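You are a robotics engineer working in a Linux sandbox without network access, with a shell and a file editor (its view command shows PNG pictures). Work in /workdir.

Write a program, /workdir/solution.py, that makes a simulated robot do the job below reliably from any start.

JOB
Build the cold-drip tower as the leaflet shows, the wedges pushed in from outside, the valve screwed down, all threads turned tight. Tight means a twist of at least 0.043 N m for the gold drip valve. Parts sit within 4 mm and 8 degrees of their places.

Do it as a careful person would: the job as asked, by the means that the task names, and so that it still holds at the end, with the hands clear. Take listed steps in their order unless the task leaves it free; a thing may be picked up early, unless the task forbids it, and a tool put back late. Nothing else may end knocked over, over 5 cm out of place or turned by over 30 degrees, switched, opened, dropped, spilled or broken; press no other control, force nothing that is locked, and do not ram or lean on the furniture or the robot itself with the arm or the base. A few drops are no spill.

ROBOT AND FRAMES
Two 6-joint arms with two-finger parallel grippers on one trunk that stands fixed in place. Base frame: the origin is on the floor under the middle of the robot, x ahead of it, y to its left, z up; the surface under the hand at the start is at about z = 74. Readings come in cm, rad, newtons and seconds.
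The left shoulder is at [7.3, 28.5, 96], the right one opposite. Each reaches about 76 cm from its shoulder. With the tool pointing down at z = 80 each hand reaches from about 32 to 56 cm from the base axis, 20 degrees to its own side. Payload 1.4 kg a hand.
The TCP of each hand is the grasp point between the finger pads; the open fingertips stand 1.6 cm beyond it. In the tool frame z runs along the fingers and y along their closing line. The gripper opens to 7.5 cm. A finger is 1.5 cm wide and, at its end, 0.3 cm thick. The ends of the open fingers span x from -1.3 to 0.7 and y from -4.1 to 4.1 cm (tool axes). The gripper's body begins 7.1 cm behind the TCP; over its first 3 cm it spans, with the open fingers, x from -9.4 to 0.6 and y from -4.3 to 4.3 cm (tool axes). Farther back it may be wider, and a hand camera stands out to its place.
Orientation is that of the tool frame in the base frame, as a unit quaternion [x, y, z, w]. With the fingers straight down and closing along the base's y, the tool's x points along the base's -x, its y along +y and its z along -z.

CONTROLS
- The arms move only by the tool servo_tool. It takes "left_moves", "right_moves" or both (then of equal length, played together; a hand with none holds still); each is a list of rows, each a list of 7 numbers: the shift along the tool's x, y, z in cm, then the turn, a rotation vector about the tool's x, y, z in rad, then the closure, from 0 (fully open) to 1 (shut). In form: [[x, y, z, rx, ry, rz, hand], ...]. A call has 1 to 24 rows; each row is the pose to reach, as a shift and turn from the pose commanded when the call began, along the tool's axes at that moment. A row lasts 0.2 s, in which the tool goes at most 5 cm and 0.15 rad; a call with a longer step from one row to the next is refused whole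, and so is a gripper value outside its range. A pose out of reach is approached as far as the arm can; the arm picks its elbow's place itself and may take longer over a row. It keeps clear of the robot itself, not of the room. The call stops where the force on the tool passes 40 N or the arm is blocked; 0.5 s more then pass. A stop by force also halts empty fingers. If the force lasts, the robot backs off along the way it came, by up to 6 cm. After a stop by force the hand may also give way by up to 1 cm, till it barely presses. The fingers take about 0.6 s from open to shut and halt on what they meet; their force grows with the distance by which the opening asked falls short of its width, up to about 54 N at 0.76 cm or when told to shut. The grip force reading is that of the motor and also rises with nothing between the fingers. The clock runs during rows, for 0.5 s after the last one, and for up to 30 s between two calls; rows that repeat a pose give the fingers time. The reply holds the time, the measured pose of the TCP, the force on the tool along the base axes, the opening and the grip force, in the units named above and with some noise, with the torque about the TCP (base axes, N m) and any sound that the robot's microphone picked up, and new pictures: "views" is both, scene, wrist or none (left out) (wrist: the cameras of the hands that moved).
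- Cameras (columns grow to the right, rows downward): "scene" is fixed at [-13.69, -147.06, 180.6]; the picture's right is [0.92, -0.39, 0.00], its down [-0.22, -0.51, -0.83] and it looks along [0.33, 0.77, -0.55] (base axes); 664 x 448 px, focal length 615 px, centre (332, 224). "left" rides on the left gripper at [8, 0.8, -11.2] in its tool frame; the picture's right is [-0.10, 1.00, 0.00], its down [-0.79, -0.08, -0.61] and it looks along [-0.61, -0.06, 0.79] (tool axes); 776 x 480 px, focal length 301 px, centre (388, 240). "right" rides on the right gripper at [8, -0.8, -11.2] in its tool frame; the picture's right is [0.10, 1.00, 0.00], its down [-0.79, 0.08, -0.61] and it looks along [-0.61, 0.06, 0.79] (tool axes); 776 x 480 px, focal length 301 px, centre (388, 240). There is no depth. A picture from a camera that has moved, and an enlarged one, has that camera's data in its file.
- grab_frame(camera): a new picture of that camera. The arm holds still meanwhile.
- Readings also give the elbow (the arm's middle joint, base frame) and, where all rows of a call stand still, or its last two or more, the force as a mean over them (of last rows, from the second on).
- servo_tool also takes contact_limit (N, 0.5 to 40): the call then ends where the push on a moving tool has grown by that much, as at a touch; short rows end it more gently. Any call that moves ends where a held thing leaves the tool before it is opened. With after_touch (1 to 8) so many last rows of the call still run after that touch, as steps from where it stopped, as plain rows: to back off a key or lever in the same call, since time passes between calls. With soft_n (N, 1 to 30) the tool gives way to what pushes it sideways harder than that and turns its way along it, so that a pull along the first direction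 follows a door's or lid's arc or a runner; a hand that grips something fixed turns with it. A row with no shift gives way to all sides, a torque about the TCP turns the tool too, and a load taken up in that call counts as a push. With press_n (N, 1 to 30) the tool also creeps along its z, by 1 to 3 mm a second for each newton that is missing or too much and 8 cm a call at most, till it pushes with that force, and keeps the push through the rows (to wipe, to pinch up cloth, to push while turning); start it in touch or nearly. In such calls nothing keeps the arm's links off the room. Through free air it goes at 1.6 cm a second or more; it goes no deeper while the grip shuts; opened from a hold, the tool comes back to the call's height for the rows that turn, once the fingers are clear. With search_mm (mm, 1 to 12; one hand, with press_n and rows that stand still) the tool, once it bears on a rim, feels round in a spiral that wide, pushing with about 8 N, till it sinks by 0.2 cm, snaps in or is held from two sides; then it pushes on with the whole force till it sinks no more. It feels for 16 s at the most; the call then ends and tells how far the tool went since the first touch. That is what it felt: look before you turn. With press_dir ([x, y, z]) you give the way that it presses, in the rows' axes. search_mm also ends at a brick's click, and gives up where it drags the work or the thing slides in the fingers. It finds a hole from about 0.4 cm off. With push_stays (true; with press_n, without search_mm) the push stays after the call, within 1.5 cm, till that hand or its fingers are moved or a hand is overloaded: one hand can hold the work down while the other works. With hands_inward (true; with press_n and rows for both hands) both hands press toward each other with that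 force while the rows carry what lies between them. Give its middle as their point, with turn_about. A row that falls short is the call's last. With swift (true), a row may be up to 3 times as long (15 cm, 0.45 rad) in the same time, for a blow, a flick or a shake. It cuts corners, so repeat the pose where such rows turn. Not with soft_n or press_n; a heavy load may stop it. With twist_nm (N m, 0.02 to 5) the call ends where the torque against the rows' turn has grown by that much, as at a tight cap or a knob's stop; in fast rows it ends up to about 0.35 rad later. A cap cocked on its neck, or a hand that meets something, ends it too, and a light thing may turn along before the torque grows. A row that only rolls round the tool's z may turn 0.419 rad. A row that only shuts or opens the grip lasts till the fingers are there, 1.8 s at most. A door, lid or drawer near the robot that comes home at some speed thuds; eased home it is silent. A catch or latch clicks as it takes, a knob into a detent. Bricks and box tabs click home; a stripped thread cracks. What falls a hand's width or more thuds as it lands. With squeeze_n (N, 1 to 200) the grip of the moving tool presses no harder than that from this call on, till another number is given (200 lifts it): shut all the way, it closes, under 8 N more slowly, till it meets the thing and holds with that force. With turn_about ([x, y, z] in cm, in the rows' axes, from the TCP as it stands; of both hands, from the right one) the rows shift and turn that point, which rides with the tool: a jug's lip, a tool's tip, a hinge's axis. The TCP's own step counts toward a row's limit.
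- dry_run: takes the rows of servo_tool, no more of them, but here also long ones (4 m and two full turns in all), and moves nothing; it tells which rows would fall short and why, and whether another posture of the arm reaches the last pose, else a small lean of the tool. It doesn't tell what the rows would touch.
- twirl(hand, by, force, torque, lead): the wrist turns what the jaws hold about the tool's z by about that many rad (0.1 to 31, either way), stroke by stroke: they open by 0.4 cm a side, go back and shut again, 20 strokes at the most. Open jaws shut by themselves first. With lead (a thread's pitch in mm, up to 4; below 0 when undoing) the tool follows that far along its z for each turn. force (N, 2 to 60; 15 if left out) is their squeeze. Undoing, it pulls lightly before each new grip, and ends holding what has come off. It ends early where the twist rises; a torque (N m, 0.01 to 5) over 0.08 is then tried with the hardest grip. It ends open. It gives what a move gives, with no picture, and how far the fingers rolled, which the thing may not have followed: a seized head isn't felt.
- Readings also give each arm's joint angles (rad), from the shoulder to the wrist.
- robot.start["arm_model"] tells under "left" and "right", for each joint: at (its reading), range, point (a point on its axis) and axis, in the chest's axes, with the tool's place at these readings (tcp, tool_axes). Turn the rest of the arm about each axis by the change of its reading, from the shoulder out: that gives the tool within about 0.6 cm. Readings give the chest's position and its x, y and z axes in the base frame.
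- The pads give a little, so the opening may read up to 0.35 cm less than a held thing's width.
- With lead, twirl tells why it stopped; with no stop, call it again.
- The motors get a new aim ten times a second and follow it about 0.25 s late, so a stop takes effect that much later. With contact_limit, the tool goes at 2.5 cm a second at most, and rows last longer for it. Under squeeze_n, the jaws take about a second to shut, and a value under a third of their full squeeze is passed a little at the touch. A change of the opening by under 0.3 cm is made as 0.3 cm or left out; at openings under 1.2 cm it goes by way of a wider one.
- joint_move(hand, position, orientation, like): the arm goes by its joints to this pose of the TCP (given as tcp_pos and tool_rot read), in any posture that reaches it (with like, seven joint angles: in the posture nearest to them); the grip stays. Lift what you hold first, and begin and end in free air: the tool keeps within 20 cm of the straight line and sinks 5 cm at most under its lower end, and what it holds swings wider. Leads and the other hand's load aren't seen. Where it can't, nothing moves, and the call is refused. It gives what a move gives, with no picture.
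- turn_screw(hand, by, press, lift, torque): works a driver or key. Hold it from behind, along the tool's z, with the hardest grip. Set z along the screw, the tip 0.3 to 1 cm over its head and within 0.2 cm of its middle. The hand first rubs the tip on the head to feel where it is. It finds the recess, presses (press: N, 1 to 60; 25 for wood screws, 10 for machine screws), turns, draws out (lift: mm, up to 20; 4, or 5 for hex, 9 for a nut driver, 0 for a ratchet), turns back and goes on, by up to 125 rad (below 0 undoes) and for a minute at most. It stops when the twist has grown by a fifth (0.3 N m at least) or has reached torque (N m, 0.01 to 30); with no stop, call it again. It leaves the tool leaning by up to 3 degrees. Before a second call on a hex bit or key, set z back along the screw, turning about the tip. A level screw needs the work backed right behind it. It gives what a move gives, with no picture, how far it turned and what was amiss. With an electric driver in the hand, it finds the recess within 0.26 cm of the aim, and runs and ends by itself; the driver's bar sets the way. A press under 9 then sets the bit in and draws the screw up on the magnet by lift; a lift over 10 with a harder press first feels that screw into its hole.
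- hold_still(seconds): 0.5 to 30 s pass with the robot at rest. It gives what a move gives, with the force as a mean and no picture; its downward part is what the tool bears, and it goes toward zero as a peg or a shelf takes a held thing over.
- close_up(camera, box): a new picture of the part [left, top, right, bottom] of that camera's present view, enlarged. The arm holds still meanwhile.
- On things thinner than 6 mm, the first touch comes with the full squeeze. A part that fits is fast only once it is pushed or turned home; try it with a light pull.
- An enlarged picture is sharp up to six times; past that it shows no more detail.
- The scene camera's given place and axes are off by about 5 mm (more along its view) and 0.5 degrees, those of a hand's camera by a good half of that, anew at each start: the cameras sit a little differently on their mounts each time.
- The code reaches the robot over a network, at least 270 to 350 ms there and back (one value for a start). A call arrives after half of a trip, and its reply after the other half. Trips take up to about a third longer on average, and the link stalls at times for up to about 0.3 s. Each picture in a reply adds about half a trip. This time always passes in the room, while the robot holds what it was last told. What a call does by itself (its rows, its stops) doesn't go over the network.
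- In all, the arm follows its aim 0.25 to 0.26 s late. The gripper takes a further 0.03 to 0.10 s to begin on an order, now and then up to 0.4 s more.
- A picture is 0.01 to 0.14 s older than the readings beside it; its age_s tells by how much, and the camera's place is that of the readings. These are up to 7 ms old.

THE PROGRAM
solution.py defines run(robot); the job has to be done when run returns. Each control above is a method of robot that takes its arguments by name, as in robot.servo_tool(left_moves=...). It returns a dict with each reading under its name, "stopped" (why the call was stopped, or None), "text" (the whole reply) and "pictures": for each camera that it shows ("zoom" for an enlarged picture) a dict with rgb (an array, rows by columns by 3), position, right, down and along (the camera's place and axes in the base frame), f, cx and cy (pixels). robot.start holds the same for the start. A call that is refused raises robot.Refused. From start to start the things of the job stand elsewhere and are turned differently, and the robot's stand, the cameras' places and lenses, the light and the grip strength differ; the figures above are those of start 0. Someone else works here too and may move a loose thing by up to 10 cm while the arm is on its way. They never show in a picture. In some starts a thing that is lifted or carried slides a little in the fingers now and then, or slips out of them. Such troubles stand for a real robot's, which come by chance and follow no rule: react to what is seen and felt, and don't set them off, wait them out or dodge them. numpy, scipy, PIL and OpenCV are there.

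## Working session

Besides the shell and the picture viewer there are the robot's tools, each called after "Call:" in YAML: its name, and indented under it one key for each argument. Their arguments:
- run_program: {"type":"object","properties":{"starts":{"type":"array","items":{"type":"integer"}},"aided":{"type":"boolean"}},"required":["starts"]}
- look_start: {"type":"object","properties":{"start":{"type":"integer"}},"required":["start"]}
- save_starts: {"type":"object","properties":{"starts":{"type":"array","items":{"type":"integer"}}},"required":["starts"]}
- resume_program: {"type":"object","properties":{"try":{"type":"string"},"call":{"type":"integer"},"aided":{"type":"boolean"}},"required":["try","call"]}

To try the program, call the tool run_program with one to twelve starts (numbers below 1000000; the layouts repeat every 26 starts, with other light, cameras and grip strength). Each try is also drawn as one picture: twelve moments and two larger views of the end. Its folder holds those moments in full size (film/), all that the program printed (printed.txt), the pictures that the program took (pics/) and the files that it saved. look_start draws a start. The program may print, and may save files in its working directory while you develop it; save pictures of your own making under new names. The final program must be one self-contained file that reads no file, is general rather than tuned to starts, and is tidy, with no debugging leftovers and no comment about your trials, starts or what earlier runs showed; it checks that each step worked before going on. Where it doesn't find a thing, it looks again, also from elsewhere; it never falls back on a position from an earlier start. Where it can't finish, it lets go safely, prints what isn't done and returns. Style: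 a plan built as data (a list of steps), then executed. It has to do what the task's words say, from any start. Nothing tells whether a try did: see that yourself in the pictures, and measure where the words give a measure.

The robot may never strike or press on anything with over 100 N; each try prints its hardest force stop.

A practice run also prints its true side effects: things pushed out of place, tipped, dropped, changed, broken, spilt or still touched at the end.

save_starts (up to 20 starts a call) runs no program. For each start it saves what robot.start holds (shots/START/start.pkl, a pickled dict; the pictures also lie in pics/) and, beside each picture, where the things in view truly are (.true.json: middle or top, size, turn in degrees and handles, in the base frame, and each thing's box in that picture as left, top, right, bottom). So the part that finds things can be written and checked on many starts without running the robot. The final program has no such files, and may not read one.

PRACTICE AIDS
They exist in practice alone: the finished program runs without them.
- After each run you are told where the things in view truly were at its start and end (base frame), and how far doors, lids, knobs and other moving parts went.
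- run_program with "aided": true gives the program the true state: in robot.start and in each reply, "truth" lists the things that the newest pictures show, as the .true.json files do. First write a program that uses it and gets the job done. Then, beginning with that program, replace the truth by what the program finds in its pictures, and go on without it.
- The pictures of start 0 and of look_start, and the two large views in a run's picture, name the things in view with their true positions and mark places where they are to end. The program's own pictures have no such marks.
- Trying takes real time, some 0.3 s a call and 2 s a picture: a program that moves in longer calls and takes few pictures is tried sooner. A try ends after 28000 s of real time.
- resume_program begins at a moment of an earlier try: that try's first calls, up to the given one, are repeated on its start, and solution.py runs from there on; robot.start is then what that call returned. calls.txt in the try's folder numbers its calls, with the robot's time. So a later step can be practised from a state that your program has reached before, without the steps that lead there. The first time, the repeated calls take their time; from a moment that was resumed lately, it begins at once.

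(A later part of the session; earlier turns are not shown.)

```bash
cd /workdir && cat src/30_vision.py src/35_finding.py src/40_belief.py
```

```text
# ---------------------------------------------------------------- fitting a model to a picture

Fit = namedtuple('Fit', 'pose information support length share')
Fit.__doc__ = """A fitted pose and how well the picture fixes it; the part of the edges in sight that was found,
their length, and what share they are of the thing's edges."""


class View:
    """A picture, the pose of its camera, and the solids that may stand in the line of sight."""

    def __init__(self, picture, camera):
        self.rgb, self.camera = picture['rgb'], camera
        self.focal, self.centre = picture['f'], np.array([picture['cx'], picture['cy']]) - 0.5
        self.size = np.array(self.rgb.shape[1::-1])
        self.mask = np.zeros(self.rgb.shape[:2], np.uint8)
        self.solids, self.balls = [], np.zeros((0, 4))
        self.levels = {}

    def level(self, scale):
        """The picture with evened-out noise, reduced by a power of two."""
        if scale not in self.levels:
            if scale == 1:
                self.levels[1] = cv2.GaussianBlur(16 * np.sqrt(self.rgb + np.float32(8)), (0, 0), 0.7)
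            else:
                self.levels[scale] = cv2.pyrDown(self.level(scale // 2))
        return self.levels[scale]

    def project(self, points):
        """Pixels and depths of points."""
        local = (points - self.camera[:3, 3]) @ self.camera[:3, :3]
        depth = np.maximum(local[..., 2], 1e-3)
        return self.centre + self.focal * local[..., :2] / depth[..., None], depth

    def on_level(self, pixels, height):
        """Where the rays of these pixels meet a level plane."""
        flat = (np.asarray(pixels, float) - self.centre) / self.focal
        rays = np.concatenate([flat, np.ones_like(flat[..., :1])], -1) @ self.camera[:3, :3].T
        return self.camera[:3, 3] + rays * (height - self.camera[2, 3]) / np.minimum(rays[..., 2:], -1e-3)

    def shows(self, pixels, margin=4):
        inside = ((pixels >= margin) & (pixels < self.size - margin)).all(-1)
        index = np.clip(pixels, 0, self.size - 1).astype(int)
        return inside & (self.mask[index[..., 1], index[..., 0]] == 0)

    def edges(self, shape, where, gap=4.0, most=320):
        """Visible edge points of a shape, in its frame and about gap pixels apart, their tangents, and the edges' length."""
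        eye = carry(inverse(where), self.camera[:3, 3])
        points, tangents = map(np.vstack, zip((shape.points, shape.tangents), shape.outline(eye)))
        shown = np.flatnonzero(self.shows(self.project(carry(where, points))[0]))
        apart = shape.SPACING * self.focal / np.linalg.norm(eye - shape.middle)
        stride = max(1, int(gap / apart), len(shown) // (2 * most))
        points, tangents = points[shown[::stride]], tangents[shown[::stride]]
        keep = ~shape.hides(points, eye) & (np.abs((unit(points - eye) * tangents).sum(1)) < 0.96)
        outer = carry(where, points)
        rays = unit(outer - self.camera[:3, 3])
        for other, there in self.solids:
            offset = carry(there, other.middle) - self.camera[:3, 3]
            near = keep & (offset @ offset - (rays @ offset) ** 2 < other.radius ** 2)
            if near.any():
                back = inverse(there)
                keep[near] = ~other.hides(carry(back, outer[near]), carry(back, self.camera[:3, 3]))
        offsets = self.balls[:, :3] - self.camera[:3, 3]
        along = rays @ offsets.T
        within = self.balls[:, 3] ** 2 - (offsets ** 2).sum(1) + along ** 2
        length = np.linalg.norm(outer - self.camera[:3, 3], axis=1)[:, None]
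        keep &= ~((within > 0) & (along > 0) & (along - np.sqrt(np.abs(within)) < length)).any(1)
        return points[keep], tangents[keep], keep.sum() * stride * shape.SPACING

    def whole_length(self, shape, where):
        """The length of the edges that would show with nothing in the way."""
        eye = carry(inverse(where), self.camera[:3, 3])
        points = np.vstack([shape.points, shape.outline(eye)[0]])[::7]
        return (~shape.hides(points, eye)).sum() * 7 * shape.SPACING

    def cover(self, points, mask):
        """Marks the hull of points in a mask."""
        pixels, depth = self.project(points)
        if depth.min() > 0.5:
            cv2.fillConvexPoly(mask, cv2.convexHull(np.clip(pixels, -2e4, 2e4).astype(np.int32)), 1)

    def normals(self, shape, where, points, tangents):
        """Pixels of edge points, the edges' normals in the picture, and how far the points move along these
        for a nudge and for a likely error of the shape's size along each axis."""
        outer = carry(where, points)
        pixels, depth = self.project(outer)
        along = unit(self.project(outer + 0.01 * tangents @ where[:3, :3].T)[0] - pixels)
        normal = along[:, ::-1] * (-1, 1)
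        flat = (pixels - self.centre) / self.focal
        pull = np.column_stack([normal, -(normal * flat).sum(1)]) @ self.camera[:3, :3].T * (self.focal / depth)[:, None]
        swelling = pull @ where[:3, :3] * np.sign(points - shape.middle)
        if shape.round:
            swelling[:, :2] = (pull @ where[:3, :3] * unit(points * (1, 1, 0))).sum(1, keepdims=True) * (1, 0)
        return pixels, normal, np.hstack([pull, cross(outer - where[:3, 3], pull), swelling * (0.02 + 0.2 * depth / self.focal)[:, None]])

    def steps(self, pixels, normal, reach, scale):
        """How sharply the colour changes across each edge, pixel by pixel within reach of it."""
        across = np.arange(-reach - 2, reach + 3)[None, :, None] * normal[:, None] + pixels[:, None] / scale
        along = (normal[:, ::-1] * (-1.5, 1.5))[:, None]
        places = np.vstack([across - along, across, across + along]).astype(np.float32)
        colours = cv2.remap(self.level(scale), places, None, cv2.INTER_LINEAR, borderMode=cv2.BORDER_REPLICATE)
        colours = colours.reshape(3, len(pixels), -1, 3).mean(0)
        return np.sqrt(((colours[:, 2:] - colours[:, :-2]) ** 2).mean(2)) / 2


def nearest_edges(steps, spread):
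    """For each row of steps, the offset and the strength of the likeliest edge."""
    middle, before, after = steps[:, 1:-1], steps[:, :-2], steps[:, 2:]
    offsets = np.arange(middle.shape[1]) - middle.shape[1] // 2
    peaks = (middle >= before) & (middle > after)
    merit = peaks * np.maximum(middle - 0.5, 0) / (middle + 4) * np.exp(-0.5 * (offsets / spread) ** 2)
    rows, best = np.arange(len(steps)), merit.argmax(1)
    a, b, c = before[rows, best], middle[rows, best], after[rows, best]
    return offsets[best] + np.clip(0.5 * (a - c) / np.minimum(a - 2 * b + c, -1e-6), -0.5, 0.5), b * (merit[rows, best] > 0)


def size_aside(information):
    """The information about a pose that is left if the shape's size is in doubt."""
    return information[:6, :6] - information[:6, 6:] @ np.linalg.solve(information[6:, 6:] + np.eye(3), information[6:, :6])


def fit_pose(view, shape, start, prior, slack=0.3, centre=None):
    """Fits a shape to a view from a start that is within slack of the truth.

    prior is the information about the pose, which holds around centre (the start if left out)."""
    where, centre, prior = start, start if centre is None else centre, block_diag(prior, np.eye(3))
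    pixels_per_cm = view.focal / np.linalg.norm(carry(start, shape.middle) - view.camera[:3, 3])
    spread = max(slack * pixels_per_cm, 2.0)
    for spread in np.geomspace(spread, 1.3, 3 + int(2 * np.log2(spread / 1.3))):
        scale = 2 ** int(np.clip(np.log2(spread / 2.5), 0, 3))
        points, tangents, length = view.edges(shape, where, gap=max(4.0, 2.0 * scale))
        if len(points) < 10:
            return Fit(start, np.zeros((6, 6)), 0.0, 0.0, 0.0)
        pixels, normal, slope = view.normals(shape, where, points, tangents)
        offset, strength = nearest_edges(view.steps(pixels, normal, int(2 * spread / scale) + 1, scale), spread / scale)
        offset, step = offset * scale, np.zeros(9)
        trust = np.minimum(strength / 3, 1) * min(1.0, 25 / len(points)) / ((0.35 * spread) ** 2 + (0.025 * pixels_per_cm) ** 2)
        away = np.pad(difference(centre, where), (0, 3))
        for width in (1.5, 0.8, 0.5, 0.5):
            weight = trust / (1 + ((offset - slope @ step) / (width * spread)) ** 2) ** 2
            information = slope.T @ (slope * weight[:, None])
            step = np.linalg.solve(information + prior, slope.T @ (weight * offset) + prior @ away)
        where = nudged(where, step[:6])
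    found = (np.abs(offset - slope @ step) < max(1.0, 0.035 * pixels_per_cm)) & (strength > 1.0)
    spots, apart = pixels + normal * (offset * found)[:, None], length / len(points)
    weight = 1 / (cdist(spots, spots) <= 0.55 * apart * pixels_per_cm).sum(1)
    share = (len(points) >= 20) * length / view.whole_length(shape, where)
    return Fit(where, size_aside(information), weight @ found / weight.sum(), weight.sum() * apart, share)


def edge_maps(view, scale):
    """For eight directions of an edge's normal, how strong such an edge is at or near each pixel."""
    key = 'edges', scale
    if key not in view.levels:
        image = view.level(scale)
        gx, gy = cv2.Sobel(image, cv2.CV_32F, 1, 0) / 8, cv2.Sobel(image, cv2.CV_32F, 0, 1) / 8
        xx, xy, yy = (cv2.GaussianBlur(cv2.transform(p, np.full((1, 3), 1 / 3)), (0, 0), 0.7) for p in (gx * gx, gx * gy, gy * gy))
        maps = []
        for a in np.arange(8) * np.pi / 8:
            contrast = np.sqrt(np.maximum((xx - yy) * np.float32(np.cos(2 * a)) + xy * np.float32(2 * np.sin(2 * a)) - 0.7 * (xx + yy), 0) / 0.3)
            maps.append(cv2.GaussianBlur(contrast / (contrast + 2), (0, 0), 0.8))
        view.levels[key] = (np.array(maps) * 255).astype(np.uint8)
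    return view.levels[key]


def match(view, shape, where, shifts, scale):
    """How well the shape's edges meet the picture's, for each shift of its pose."""
    points, tangents, _ = view.edges(shape, where, gap=3.0 * scale, most=90)
    if len(points) < 10:
        return np.zeros(len(shifts))
    normal = view.normals(shape, where, points, tangents)[1]
    bins = np.round(np.arctan2(normal[:, 1], normal[:, 0]) * 8 / np.pi).astype(int) % 8
    maps = edge_maps(view, scale)
    index = view.project(carry(where, points)[None] + shifts[:, None])[0] / scale + 0.5
    columns, rows = (np.clip(index[..., i], 0, maps.shape[2 - i] - 1).astype(int) for i in (0, 1))
    inside = (index > 0).all(2) & (index < maps.shape[:0:-1]).all(2)
    return np.where(inside, maps[bins, rows, columns], 50).mean(1) / 255


def search(view, shape, start, prior, reach, yaws=(0.0,), tries=2):
    """Looks for a shape within reach of a start pose, across the line of sight, and fits it."""
    ray = carry(start, shape.middle) - view.camera[:3, 3]
    pixel = np.linalg.norm(ray) / view.focal
    scale = 2 ** int(np.clip(np.log2(reach / pixel / 7), 0, np.clip(np.log2(shape.radius / pixel / 12), 0, 3)))
    sideways = unit(cross(ray, Z) + 1e-3 * X)
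    onward = cross(Z, sideways) / max(abs(unit(ray)[2]), 0.4) if abs(unit(ray)[2]) > 0.3 else unit(cross(sideways, ray))
    grid = np.arange(-int(reach / pixel / scale), int(reach / pixel / scale) + 1, max(1, int(reach / pixel / scale / 14))) * pixel * scale
    shifts = (grid[:, None, None] * sideways + grid[None, :, None] * onward).reshape(-1, 3)
    starts = [about(carry(start, shape.middle), Z * yaw) @ start for yaw in yaws]
    scores = np.array([match(view, shape, s, shifts, scale) for s in starts])
    fits = []
    for _ in range(tries):
        i, j = np.unravel_index(scores.argmax(), scores.shape)
        fits.append(fit_pose(view, shape, shifted(starts[i], shifts[j]), prior, 2.0 * pixel * scale, start))
        scores[max(i - 1, 0):i + 2, np.linalg.norm(shifts - shifts[j], axis=1) < 3 * pixel * scale] = 0
    return max(fits, key=lambda f: f.support)


# ---------------------------------------------------------------- finding things on the table

Kind = namedtuple('Kind', 'count stuff turns')
Kind.__doc__ = "How many there are, what they look made of, and how often they look the same in a full turn."
KINDS = {
    'leaflet': Kind(1, 'paper', 1), 'base': Kind(1, 'wood', 2), 'long shelf': Kind(1, 'wood', 2),
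    'short shelf': Kind(1, 'wood', 2), 'rack': Kind(1, 'warm', 2), 'upright': Kind(2, 'wood', 2),
    'stand': Kind(1, 'warm', 4), 'blue glass': Kind(1, 'blue', 0), 'dish': Kind(1, 'gold', 0), 'lid': Kind(1, 'wood', 0),
    'rest': Kind(1, 'warm', 2), 'valve': Kind(1, 'warm', 1), 'wedge': Kind(2, 'warm', 1), 'collar': Kind(1, 'white', 0),
    'spreader': Kind(1, 'white', 0), 'basket': Kind(1, 'steel', 0), 'brewing glass': Kind(1, 'glass', 0),
    'carafe': Kind(1, 'glass', 0),
}
LOOK_ALIKE = (('long shelf', 'short shelf'), ('lid', 'dish', 'basket', 'collar', 'spreader', 'brewing glass', 'carafe'))
TABLE_LOW, TABLE_HIGH = np.array([15, -80]), np.array([88, 66])
RACK_PITCH, KNOB = 9.0, 8.2
WHITE_MIDDLES = {'collar': 1.1, 'spreader': 2.0}
LEAST_SUPPORT = {'base': 0.65, 'long shelf': 0.68, 'short shelf': 0.68, 'rack': 0.6, 'blue glass': 0.42, 'brewing glass': 0.42, 'carafe': 0.42,
                 'basket': 0.5, 'wedge': 0.5, 'valve': 0.5, 'spreader': 0.5}


def resting(kind, x, y, yaw):
    """The pose of a thing that lies in its usual way with its middle over a spot."""
    lean, height = {'valve': (84 * DEG, 0.48), 'leaflet': (0.55, 0), 'upright': (0, 0.4),
                    'short shelf': (0, 0.7), 'long shelf': (0, 0.7)}.get(kind, (0, 0))
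    rotation = turn(Z * yaw) @ turn(Y * lean)
    return pose((*((x, y) - (rotation @ SHAPES[kind].middle)[:2]), TABLE + height), rotation)


def resting_doubt(kind, where, shift=1.0, yaw=0.2):
    """How far a thing that rests on the table may be from its usual pose."""
    rise, lean = {'valve': (0.04, 0.07), 'leaflet': (1.5, 0.05), 'upright': (0.03, 0.006), 'short shelf': (0.6, 0.1),
                  'long shelf': (0.6, 0.1)}.get(kind, (0.01, 0.002))
    pivot = where[:3, :3] @ (KNOB * Z if kind == 'valve' else SHAPES[kind].middle * (1, 1, 0))
    return doubt(shift, lean, rise, yaw if KINDS[kind].turns else 1e-3, pivot)


def ramp(values, low, high):
    return np.clip((values - low) / (high - low), 0, 1)


def stuffs(view):
    """For each kind of stuff, how much each pixel of the halved picture looks like it, judged against the table."""
    if 'stuffs' not in view.levels:
        red, green, blue = cv2.split(2 * np.log(view.level(2)))
        light, warmth = (red + green + blue) / 3, red - blue
        bare = (np.abs(warmth) < 0.22) & (view.mask[::2, ::2] == 0)
        bare &= light > np.percentile(np.append(light[bare], 0), 70) - 0.5
        for width in (0.1, 0.06, 0.04):
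            sums = cv2.resize(np.dstack([light, warmth, 0 * light + 1]) * (bare[..., None] + np.float32(1e-4)), None, fx=0.125,
                              fy=0.125, interpolation=cv2.INTER_AREA)
            sums = cv2.resize(cv2.GaussianBlur(sums, (0, 0), width * sums.shape[1]), light.shape[::-1])
            lighter, warmer = light - sums[..., 0] / sums[..., 2], warmth - sums[..., 1] / sums[..., 2]
            bare &= (np.abs(lighter) < 2.5 * width) & (np.abs(warmer) < 0.04 + width / 2)
        warm, cold = ramp(warmer, 0.05, 0.2), ramp(-warmer, 0.06, 0.2)
        plain = 1 - np.maximum(ramp(warmer, 0.12, 0.25), cold)
        view.levels['stuffs'] = {
            'table': plain * (1 - warm) * ramp(lighter, -0.45, -0.25) * ramp(lighter, 0.25, 0.12), 'warm': warm, 'blue': cold,
            'wood': np.maximum(warm, ramp(-lighter, 0.15, 0.4) * ramp(warmer, -0.03, 0.05)) * ramp(lighter, 0.05, -0.1),
            'gold': np.maximum(ramp(warmer, 0.3, 0.7), ramp(lighter, 0.1, 0.25)), 'white': plain * ramp(lighter, 0.03, 0.12),
            'steel': plain * ramp(np.abs(lighter), 0.08, 0.25), 'paper': 0 * cold + 1,
            'glass': plain * ramp(-lighter, 0.02, 0.08) * ramp(lighter, -0.7, -0.4)}
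    return view.levels['stuffs']


def patches(view, shape, where, most=70):
    """Points, level with a thing's middle, that show inside its outline and in a ring around it."""
    middle = carry(where, shape.middle)
    lens = {'rgb': np.zeros((64, 64, 3)), 'cx': 32.5, 'cy': 32.5}
    ray = middle - view.camera[:3, 3]
    lens['f'] = 30 * np.linalg.norm(ray) / (shape.radius + 1.3)
    sketch = View(lens, pose(view.camera[:3, 3], turn(swing(Z, unit(ray)))))
    for piece in shape.pieces:
        sketch.cover(carry(where, piece), sketch.mask)
    away = cv2.distanceTransform(1 - sketch.mask, cv2.DIST_L2, 3) * (shape.radius + 1.3) / 30
    found = [np.argwhere(part)[:, ::-1] for part in (away == 0, (away > 0.25) & (away < 1.3))]
    return [sketch.on_level(pixels[np.linspace(0, len(pixels) - 1, most).astype(int)], middle[2]) for pixels in found]


def sampled(view, stuff, points, taken, unknown):
    """How much the picture looks like a stuff at these points."""
    pixels = view.project(points)[0]
    columns, rows = np.moveaxis(np.clip(pixels, 0, view.size - 1).astype(int), -1, 0)
    known = (np.abs(pixels - view.size / 2) < view.size / 2).all(-1) & (taken[rows, columns] == 0)
    return np.where(known, stuffs(view)[stuff][rows // 2, columns // 2], unknown)


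def likeness(view, kind, where, shifts, taken):
    """For each shift of a thing's pose, how much its inside looks like its stuff, and its surroundings like the table."""
    inside, around = (points + shifts[:, None] for points in patches(view, SHAPES[kind], where))
    return sampled(view, KINDS[kind].stuff, inside, taken, 0.35).mean(1), sampled(view, 'table', around, taken, 0.5).mean(1)


def sightings(view, kind, taken, most=4):
    """The likeliest poses of a thing in a view, by its outline and colour; taken marks what is explained already."""
    shape, (_, stuff, turns) = SHAPES[kind], KINDS[kind]
    lying = resting(kind, 0, 0, 0)
    width, length = np.sort(np.abs(lying[:2, :3]) @ (shape.high - shape.low))
    step = {'rest': 0.6, 'valve': 0.4}.get(kind, np.clip(width / 7, 0.35, 1.0) if turns else 0.4)
    yaws = np.linspace(0, 2 * np.pi / turns, int(1.3 * length / step / turns), endpoint=False) if turns else [0.0]
    yaws = np.arange(-3, 4) * 0.05 if kind == 'leaflet' else yaws
    xs, ys = np.mgrid[TABLE_LOW[0]:TABLE_HIGH[0]:step, TABLE_LOW[1]:TABLE_HIGH[1]:step]
    spots = np.dstack([xs, ys, np.full(xs.shape, carry(lying, shape.middle)[2])])
    depth, window = view.project(spots)[1], (int(width / step) | 1,) * 2
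    filled = cv2.blur(sampled(view, stuff, spots, taken, 0), window)
    around = cv2.blur(sampled(view, 'table', spots, taken, 0.4), np.multiply(window, 3))
    spots = spots[(filled > (0.12 if kind == 'rest' else 0.3)) & (around > (0.45 if width < 3 else 0.2))
                  & (depth > 8) & (depth < view.focal * width / 5)]
    cells, found = np.floor(unit(spots - view.camera[:3, 3])[:, :2] * 3.5), [np.zeros((0, 4))]
    for cell in np.unique(cells, axis=0):
        there = spots[(cells == cell).all(1)]
        starts, shifts = [resting(kind, *there.mean(0)[:2], yaw) for yaw in yaws], there - there.mean(0)
        scores = np.array([np.prod(likeness(view, kind, start, shifts, taken), 0) for start in starts])
        if len(yaws) < 8 and turns < 2:
            scale = 2 ** int(np.clip(np.log2(0.9 * step * view.focal / view.project(there.mean(0))[1]), 0, 3))
            scores = np.sqrt(scores) * [1.4 * match(view, shape, start, shifts, scale) for start in starts]
        found.append(np.column_stack([scores.max(0), there[:, :2], np.take(yaws, scores.argmax(0))]))
    found, result = np.vstack(found), []
    while len(found) and len(result) < most and found[:, 0].max() > 0.25:
        best = found[found[:, 0].argmax()]
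        result.append(resting(kind, *best[1:]))
        found = found[np.linalg.norm(found[:, 1:3] - best[1:3], axis=1) > max(width, length / 3) * 0.8]
    return result


# ---------------------------------------------------------------- what is known, and how well

class Trouble(Exception):
    """Something did not go as planned."""


class Blocked(Trouble):
    """An arm has no clear way, and has not moved."""


class Awkward(Trouble):
    """A part has to be put down and taken anew."""


def doubt(shift, angle, rise=None, yaw=None, pivot=(0, 0, 0)):
    """The covariance of a pose with these deviations, for turns about a pivot that is offset from its origin."""
    rise, yaw = shift if rise is None else rise, angle if yaw is None else yaw
    lever = np.eye(6)
    lever[:3, 3:] = skew(pivot)
    return lever @ np.diag(np.array([shift, shift, rise, angle, angle, yaw]) ** 2) @ lever.T


class Belief:
    """A Kalman filter over the errors of all nodes; each node owns a slice of the covariance."""

    def __init__(self):
        self.covariance, self.nodes = np.zeros((0, 0)), []

    def add(self, node, covariance):
        part = slice(len(self.covariance), len(self.covariance) + len(covariance))
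        self.covariance = np.pad(self.covariance, (0, len(covariance)))
        self.covariance[part, part] = covariance
        self.nodes.append(node)
        return part

    def replace(self, part, slope, noise):
        """The errors of one part become slope times all errors, plus noise."""
        rows = slope @ self.covariance
        self.covariance[part], self.covariance[:, part] = rows, rows.T
        self.covariance[part, part] = rows @ slope.T + noise

    def update(self, slope, information, pull):
        """Takes in a measurement of slope times the errors; pull is its information times its surprise."""
        shared = self.covariance @ slope.T
        gain = shared @ np.linalg.inv(np.eye(len(pull)) + information @ slope @ shared)
        step = gain @ pull
        self.covariance -= gain @ information @ shared.T
        self.covariance = (self.covariance + self.covariance.T) / 2 + np.diag((0.04 * step) ** 2)
        for node in self.nodes:
            node.correct(step[node.part])


class Node:
    """A frame whose pose in its parent, or in the room, is estimated."""

    def __init__(self, belief, parent, local, covariance):
        self.belief, self.parent, self.local = belief, parent, local
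        self.part = belief.add(self, covariance)

    @property
    def outer(self):
        return self.parent.pose if self.parent else np.eye(4)

    @property
    def pose(self):
        return self.outer @ self.local

    def own_slope(self, point):
        slope = np.kron(np.eye(2), self.outer[:3, :3])
        slope[:3, 3:] = skew(self.pose[:3, 3] - point) @ slope[3:, 3:]
        return slope

    def slope(self, point):
        """How this frame is nudged, about a point in the room, by each error of the belief."""
        slope = self.parent.slope(point) if self.parent else np.zeros((6, len(self.belief.covariance)))
        slope[:, self.part] += self.own_slope(point)
        return slope

    def doubt_from(self, other, point):
        """The covariance of this frame's pose as seen from another, about a point."""
        slope = self.slope(point) - other.slope(point)
        return slope @ self.belief.covariance @ slope.T

    def correct(self, step):
        self.local = nudged(self.local, step)

    def loosen(self, covariance):
        """Adds doubt that is given in the room's axes."""
        axes = np.kron(np.eye(2), self.outer[:3, :3])
        self.belief.covariance[self.part, self.part] += axes.T @ covariance @ axes

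    def attach(self, parent):
        """From now on the frame rides with another parent."""
        here = self.pose
        slope = self.slope(here[:3, 3]) - (parent.slope(here[:3, 3]) if parent else 0)
        self.parent = parent
        self.local = inverse(self.outer) @ here
        self.belief.replace(self.part, np.kron(np.eye(2), self.outer[:3, :3]).T @ slope, 0)

    def put(self, parent, where, covariance):
        """Forgets the frame's past and sets it at a pose in the room."""
        self.parent = parent
        self.local = inverse(self.outer) @ where
        self.belief.replace(self.part, np.zeros((6, len(self.belief.covariance))), 0)
        self.loosen(covariance)
```

```bash
cd /workdir && cat src/45_arm.py src/50_planning.py
```

```text
# ---------------------------------------------------------------- an arm

FULL_OPENING = 7.5
FINGER_BACK = np.array([(0.65, 0.276, 1.6), (0.65, 0.759, -1.125), (0.65, 2.3, -4.8), (0.65, 2.3, -7.0)])
FINGER_PAD = np.array([(0.65, 0, 1.6), (-0.42, 0, 1.6), (-1.44, 0, 0.58), (-4.54, 0, -4.35)])


def both_fingers(points, opening):
    """Points of the finger on the tool's +y side, given from its pad, and their twins on the other."""
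    points = np.array(points, float)
    points[..., 1] += opening / 2
    twins = points.copy()
    twins[..., 1] *= -1
    return np.concatenate([points, twins])


def balls(radius, xs, ys, zs):
    return [(x, y, z, radius) for x in xs for y in ys for z in zs]


def finger_balls():
    """Balls that fill a finger; those of the tip, which is steered by sight, may come closer to things."""
    result = []
    for z in (1.38, 0.7, 0.0, -0.8, -1.7, -2.7, -3.9, -5.9):
        radius = max(np.interp(-z, -FINGER_BACK[:, 2], FINGER_BACK[:, 1]) / 2, 0.22)
        far = np.interp(-z, (-1.6, -0.6, 3.8, 5.1), (-0.45, -1.5, -5.5, -9.9))
        spared = np.interp(z, (-1.5, 0.7), (0, 0.4))
        result += balls(radius - spared, np.linspace(far + radius, 0.65 - radius, 2 + int(-far / (1 + radius))), [radius], [z])
    return np.array(result + balls(1.5, np.linspace(-8.4, -2.4, 4), [1.5], [-5.9]))


FINGER_BALLS = finger_balls()
PALM_BALLS = np.array(balls(1.2, np.linspace(-8.5, -0.5, 5), np.linspace(-3.6, 3.6, 5), [-7.4])
                      + balls(3.1, [-4.4], [0], np.linspace(-10.5, -18.5, 5)) + balls(1.5, [-8.3], [0], [-9.5])
                      + balls(0.7, np.linspace(-1, 6.5, 8), [0], [-12.3])
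                      + balls(2.0, [8.4], [0], [-12.0]))
LINK_BALLS = {1: np.array(balls(4.2, [0], [0], np.linspace(0, 26.4, 6))),
              2: np.array(balls(3.8, np.linspace(4, 24.5, 6), [0], [6.0])),
              3: np.array(balls(3.6, [0], [0], [-3.0]) + balls(2.2, [4.8], [0], [-3.4]) + balls(2.0, [5.2, 8.1], [-1.2, 1.2], [-8.6, -6.1]))}


class Tool(Node):
    """The tool's frame.  The true joint angles differ from the read ones by an offset, by sag under the
    hand's weight, by play on the side the motor pulls to, and by a slack that changes as they move."""
    MEANS = np.array([[0] * 6, [0, 0, 0, 1e-3, 0, 0], [2.7e-3, 1e-3, 1e-3, 1e-3, 2.5e-3, 2.5e-3], [0] * 6], float)
    DEVIATIONS = np.array([[0.02, 0.03, 0.03, 0.06, 0.04, 0.06], [1e-6, 3e-4, 3e-4, 8e-4, 1e-3, 1e-3],
                           [1e-3] * 6, [1.5e-3, 1.5e-3, 1.5e-3, 2.5e-3, 2.5e-3, 2.5e-3]])

    def __init__(self, belief, shoulder, reading):
        super().__init__(belief, shoulder, None, np.diag(self.DEVIATIONS.ravel() ** 2))
        self.errors, self.reading = self.MEANS.copy(), reading
        self.read(reading, np.zeros(6))

    @staticmethod
    def levers(joints):
        """The lever of the hand's weight about each joint, for rows of joint angles."""
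        frames = chain(joints)
        arms = (frames[:, 6] @ (-3.5, 0, -9.0, 1))[:, None, :3] - frames[:, :6, :3, 3]
        return -cross(frames[:, range(6), :3, AXES].swapaxes(0, 1), arms)[..., 2]

    def read(self, reading, lag):
        kept = np.exp(-np.abs(reading - self.reading) / 0.03 - 0.003)
        slack = slice(self.part.stop - 6, self.part.stop)
        slope = np.zeros((6, len(self.belief.covariance)))
        slope[:, slack] = np.diag(kept)
        self.belief.replace(slack, slope, np.diag((1 - kept ** 2) * self.DEVIATIONS[3] ** 2))
        self.errors[3] *= kept
        self.reading, self.side = reading, np.tanh(lag / 0.004)
        self.causes = np.array([np.ones(6), self.levers(reading)[0], -self.side, np.ones(6)])
        self.correct(np.zeros(24))

    def correct(self, step):
        self.errors += step.reshape(4, 6)
        self.joints = self.reading + (self.errors * self.causes).sum(0)
        self.frames = chain(self.joints)[0]
        self.local = self.frames[6]

    def own_slope(self, point):
        return np.tile(jacobian(self.outer @ self.frames, point), 4) * self.causes.ravel()

    def readings_for(self, joints):
        """What the motors will read at these true joint angles, play aside."""
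        return joints - self.errors[0] - self.errors[1] * self.levers(joints)


class Arm:
    """One arm with its hand and camera.  It is steered by joint angles, with friction made up for."""
    ROW_TIME, MOST_ROWS = 0.2, 24
    SCATTER = 0.002
    DRAG_PER_LEVER = np.array([0, 0.55, 0.35, 0.4, 0.5, 0]) * 1e-3

    def __init__(self, world, side, start):
        self.world, self.side = world, side
        self.outward = 1 if side == 'left' else -1
        belief, reading = world.belief, read_joints(start, side)
        shoulder = Node(belief, None, pose((6, 30 * self.outward, 96)), np.diag(np.array([1.5, 0.6, 0.5, 0.01, 0.02, 0.005]) ** 2))
        self.nominal_shoulder = shoulder.pose
        self.tool = Tool(belief, shoulder, reading)
        self.nominal_mount = inverse(shoulder.pose @ chain(reading)[0, 6]) @ camera_pose(start['pictures'][side])
        self.camera = Camera(side, start['pictures'][side], belief, self.tool, self.nominal_mount, doubt(0.35, 0.004))
        self.aim, self.opening, self.closure = reading, start[side + '_width'], 0.0
        self.drag = np.outer((-1, 1), (0.006, -0.0005, 0.006, 0.0115, 0.0125, 0.012))
        self.held = self.hold = None

    @property
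    def pose(self):
        return self.tool.pose

    @property
    def joints(self):
        return self.tool.joints

    def friction(self, reading):
        """How far each joint trails its aim on the way down and on the way up; it grows with the joint's load."""
        return self.drag + np.outer((-1, 1), self.DRAG_PER_LEVER * np.abs(Tool.levers(reading)[0]))

    def resting_aim(self):
        """An aim at which the joints stay where they are."""
        return self.tool.reading + np.clip(self.aim - self.tool.reading, *0.65 * self.friction(self.tool.reading))

    def read(self, reply):
        reading = read_joints(reply, self.side)
        self.tool.read(reading, self.aim - reading)
        self.opening = reply[self.side + '_width']

    def read_picture(self, picture):
        """The camera's place in a picture tells the present readings."""
        reading = joints_for(inverse(self.nominal_shoulder) @ camera_pose(picture) @ inverse(self.nominal_mount))
        self.tool.read(reading, self.aim - reading)

    def solve(self, tools):
        """True joint angles for tool poses in the room."""
        return joints_for(inverse(self.tool.outer) @ tools)

    def margin(self, joints):
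        """How far rows of joint angles stay from the joints' limits and from a stretched elbow."""
        readings = self.tool.readings_for(np.nan_to_num(joints).reshape(-1, 6)).reshape(joints.shape)
        margin = np.minimum(np.minimum(readings - LOWEST, HIGHEST - readings).min(-1), (joints[..., 2] + 1.1) / 2)
        return np.nan_to_num(margin, nan=-1.0)

    def balls(self, joints, opening=None, load=None):
        """Centres, for each row of joint angles, and radii of balls that cover the load, the hand and the links."""
        frames = self.tool.outer @ chain(joints)
        hand = np.vstack([both_fingers(FINGER_BALLS, self.opening if opening is None else opening), PALM_BALLS])
        if load is not None:
            hand = np.vstack([np.pad(load, ((0, 0), (0, 1))), hand])
        groups = {6: hand, **LINK_BALLS}
        centres = [group[:, :3] @ frames[:, i, :3, :3].swapaxes(1, 2) + frames[:, i, None, :3, 3] for i, group in groups.items()]
        return np.hstack(centres), np.concatenate([group[:, 3] for group in groups.values()])

    def resync(self):
        """Makes the commanded pose the read one."""
        self.aim = self.tool.reading
        here = self.nominal_shoulder @ chain(self.aim)[0, 6]
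        try:
            self.world.call('joint_move', hand=self.side, position=here[:3, 3].tolist(),
                            orientation=Rotation.from_matrix(here[:3, :3]).as_quat().tolist())
        except self.world.robot.Refused:
            pass

    def send(self, aims, **options):
        """Commands rows of motor angles."""
        aims = np.vstack([self.aim, np.clip(aims, LOWEST + 0.004, HIGHEST - 0.004)])
        counts = np.ceil(row_lengths(aims, 4.8, 0.145) + 1e-9).astype(int)
        aims = np.vstack([np.linspace(a, b, n + 1)[1:] for a, b, n in zip(aims, aims[1:], counts)])
        for batch in np.array_split(aims, int(np.ceil(len(aims) / self.MOST_ROWS))):
            moves = inverse(chain(self.aim)[0, 6]) @ chain(batch)[:, 6]
            rows = [[*move[:3, 3].tolist(), *turn_of(move[:3, :3]).tolist(), self.closure] for move in moves]
            self.aim = batch[-1]
            reply = self.world.call('servo_tool', **{self.side + '_moves': rows}, **options)
            if reply['stopped'] or np.abs(self.aim - self.tool.reading).max() > 0.2:
                self.resync()
                raise Trouble(f"the {self.side} arm was stopped: {reply['stopped'] or 'it was held back'}")
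            if self.has_lost_hold():
                raise Trouble(f'the {self.held.kind} has left the fingers')

    def has_lost_hold(self):
        return self.held is not None and self.opening < self.hold.width * 0.7 - 0.2

    def follow(self, path, free=True):
        """Moves through rows of true joint angles; in free air it learns the joints' friction from the move."""
        tool, before = self.tool, self.tool.reading
        readings = tool.readings_for(np.vstack([tool.joints, path]))
        readings = readings[1:] - readings[0] + before
        aims, turning_point, way, resting = [], before, np.zeros(6), self.resting_aim()
        for row, (reading, ahead) in enumerate(zip([before, *readings], [readings[min(3, len(path) - 1)], *readings])):
            moved = ahead - turning_point
            going = (np.abs(moved) > 0.001) | (moved * way > 0)
            way, turning_point = np.where(going, np.sign(moved), way), np.where(going, reading, turning_point)
            friction = self.friction(reading)
            pull = tool.errors[2] * (way - tool.side) + np.where(way > 0, friction[1], friction[0])
            aims.append(np.where(way == 0, resting, reading + pull * min(0.55 + 0.15 * row, 1)))
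        self.send(aims + aims[-1:] * 2)
        if free:
            stuck = (tool.reading - before) * way < 0.001 + tool.errors[2] * (1 - way * tool.side)
            surprise = np.clip(self.aim - tool.reading + stuck * way * 0.003 - friction, -0.012, 0.012)
            self.drag += 0.3 * surprise * [way < 0, way > 0]

    def swing_to(self, joints, pace=1.0):
        """Moves along a straight line in joint space, easing in and out."""
        length = row_lengths(np.linspace(self.joints, joints, 9), 3.6 * pace, 0.11 * pace).max() * 8
        for goal in np.linspace(self.joints, joints, int(length / 17) + 2)[1:]:
            self.follow(self.joints + eased(length / (int(length / 17) + 1)) * (goal - self.joints), free=False)

    def line(self, start, goal, shares):
        """Joint angles at these shares of the straight way between two tool poses."""
        step = difference(goal, start)
        return self.solve(np.array([nudged(start, step * share) for share in np.ravel(shares)]))

    def glide(self, goal, speed=4.0, free=True):
        """Moves the tool along a straight line."""
        step = difference(goal, self.pose)
        path = self.line(self.pose, goal, eased(max(np.linalg.norm(step[:3]), 25 * np.linalg.norm(step[3:])) / speed / self.ROW_TIME))
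        if self.margin(path).min() < -0.12:
            raise Trouble(f'the {self.side} arm cannot reach there')
        self.follow(path, free)

    def trim(self, error, point, tolerance, free=True):
        """Makes a small nudge about a point with those joints whose scatter harms it least."""
        slope = jacobian(self.tool.outer @ self.tool.frames, point) / tolerance[:, None]
        room = self.tool.reading - np.array([LOWEST, HIGHEST]) + (self.friction(self.tool.reading) - [[0.004], [-0.004]])
        slopes = slope * SUBSETS[:, None]
        steps = np.linalg.solve(slopes.swapaxes(1, 2) @ slopes + 50 * np.eye(6), slopes.swapaxes(1, 2) @ (error / tolerance)[:, None])[..., 0]
        steps = np.clip(np.sign(steps) * np.maximum(np.abs(steps), 0.0025) * SUBSETS, np.minimum(-room[0], 0), np.maximum(-room[1], 0))
        costs = ((steps @ slope.T - error / tolerance) ** 2).sum(1) + (slopes ** 2).sum((1, 2)) * self.SCATTER ** 2
        step = steps[costs.argmin()]
        count = 4 + int(np.abs(step).max() / 0.015)
        self.follow(self.joints + np.arange(1, count + 1)[:, None] / count * step, free)

    def grip(self, opening, squeeze=None):
        """Sets the fingers' opening; with a squeeze, they shut until they hold with that force."""
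        self.closure = 1.0 if squeeze else float(np.clip(1 - opening / FULL_OPENING, 0, 1))
        self.send([self.resting_aim()] * (7 if squeeze else 4), **({'squeeze_n': squeeze} if squeeze else {}))


SUBSETS = np.array(list(itertools.product((0, 1), repeat=6)))[1:]


def row_lengths(joints, shift, angle):
    """The steps between rows of joint angles, as multiples of an allowed shift or turn of the tool."""
    tools = chain(joints)[:, 6]
    shifts = np.linalg.norm(np.diff(tools[:, :3, 3], axis=0), axis=1)
    cosines = ((tools[1:, :3, :3] * tools[:-1, :3, :3]).sum((1, 2)) - 1) / 2
    return np.maximum(shifts / shift, np.arccos(np.clip(cosines, -1, 1)) / angle)


def eased(rows):
    """Shares of a way that takes about that many rows at full speed, as a column."""
    count = int(np.ceil(rows)) + 2
    speeds = np.minimum(np.minimum(np.arange(1, count + 1), np.arange(count, 0, -1)), 3)
    return (np.cumsum(speeds) / speeds.sum())[:, None]


# ---------------------------------------------------------------- keeping clear

TRUNK = Shape([((-25, 15.5), (-43, 43), (70, 87.5)), ((-25, 7), (-7, 7), (70, 170))], lines=box_lines(-25, 15.5, 43, 70, 170))
SHOULDER_ROOM = 8.5


class Space:
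    """The room as one arm meets it, with a given opening and load; things maps each obstacle to its pose."""

    def __init__(self, arm, things, opening=None, load=None, other=None):
        self.arm, self.opening, self.load = arm, opening, load
        self.solids = [(thing.shape, inverse(where)) for thing, where in things.items()]
        self.other = other.balls(other.joints, load=load_of(other)) if other else None

    def clearance(self, joints, enough=3.0):
        """The least distance to anything for each row of joint angles, told up to enough."""
        centres, radii = self.arm.balls(joints, self.opening, self.load)
        gaps = np.minimum(centres[..., 2] - TABLE - radii, enough)
        hand = slice(len(radii) - sum(map(len, LINK_BALLS.values())))
        own = np.linalg.norm(centres[:, hand, :2] - self.arm.tool.outer[:2, 3], axis=2) - SHOULDER_ROOM - radii[hand]
        gaps[:, hand] = np.minimum(gaps[:, hand], own)
        low, high = centres.min((0, 1)), centres.max((0, 1))
        for shape, back in self.solids + [(TRUNK, np.eye(4))]:
            middle = back[:3, :3].T @ (shape.middle - back[:3, 3])
            if np.linalg.norm(middle - np.clip(middle, low, high)) > shape.radius + enough + 4:
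                continue
            local = centres @ back[:3, :3].T + back[:3, 3]
            near = np.maximum(shape.low - local, local - shape.high).max(2) < enough + radii
            gaps[near] = np.minimum(gaps[near], shape.distance(local[near]) - np.broadcast_to(radii, near.shape)[near])
        if self.other:
            for centre, radius in zip(*coarse(self.other[0][0], self.other[1])):
                gaps = np.minimum(gaps, np.linalg.norm(centres - centre, axis=2) - radii - radius - 1.5)
        return gaps.min(1)

    def passable(self, a, b, need):
        """Whether the straight way between two postures keeps clear; need tells the clearance due along it."""
        path = np.linspace(a, b, 3 + int(np.abs(b - a) @ (45, 45, 45, 30, 22, 16) / 2.0))
        return all((self.clearance(part) >= need(part)).all() for part in (path[::4], path))

    def route(self, goal):
        """Postures to pass on a clear way to the goal."""
        start = self.arm.joints
        ends = np.array([start, goal])
        at_ends = self.clearance(ends) - 0.15

        def need(path):
            away = np.linalg.norm((path[:, None] - ends) * (45, 45, 45, 30, 22, 16), axis=2)
            return np.minimum((at_ends + 0.08 * np.maximum(away - 3, 0)).min(1), 2.2)

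        if self.passable(start, goal, need):
            return [goal]
        random = np.random.default_rng(0)
        trees = [[(start, None)], [(goal, None)]]
        for attempt in range(500):
            grown, other = trees[attempt % 2], trees[1 - attempt % 2]
            share, wildness = random.uniform() ** 2, 0.1 + attempt / 300
            via = grown[0][0] + share * (other[0][0] - grown[0][0]) + wildness * random.normal(size=6) * (1, 1, 1, 1, 0.5, 1)
            via += random.uniform() * np.array([0, -0.7, 0.5, 0, 0, 0])
            if self.arm.margin(via[None])[0] < 0.02 or self.clearance(via)[0] < need(via[None])[0]:
                continue
            links = [min(tree, key=lambda node: np.abs(node[0] - via).sum()) for tree in (grown, other)]
            if not self.passable(links[0][0], via, need):
                continue
            grown.append((via, links[0]))
            if self.passable(via, links[1][0], need):
                way = branch(grown[-1])[::-1] + branch(links[1])
                return self.shortened(way[::-1] if attempt % 2 else way, need)
        raise Blocked(f'there is no clear way for the {self.arm.side} arm')

    def shortened(self, way, need):
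        result = [0]
        while result[-1] < len(way) - 1:
            result.append(next(i for i in range(len(way) - 1, result[-1], -1)
                               if i == result[-1] + 1 or self.passable(way[result[-1]], way[i], need)))
        return [way[i] for i in result[1:]]


def branch(node):
    return [node[0]] + (branch(node[1]) if node[1] else [])


def coarse(centres, radii):
    """Fewer, larger balls that cover the given ones."""
    result, left = [], np.ones(len(radii), bool)
    while left.any():
        i = np.flatnonzero(left)[radii[left].argmax()]
        reach = np.linalg.norm(centres - centres[i], axis=1) + radii
        covered = left & (reach <= max(radii[i], 3.0) + 0.5)
        result.append((centres[i], reach[covered].max()))
        left &= ~covered
    return map(np.array, zip(*result))


def load_of(arm):
    """Points of what an arm holds, in its tool's frame."""
    return carry(arm.held.local, arm.held.shape.hull) if arm.held else None
```

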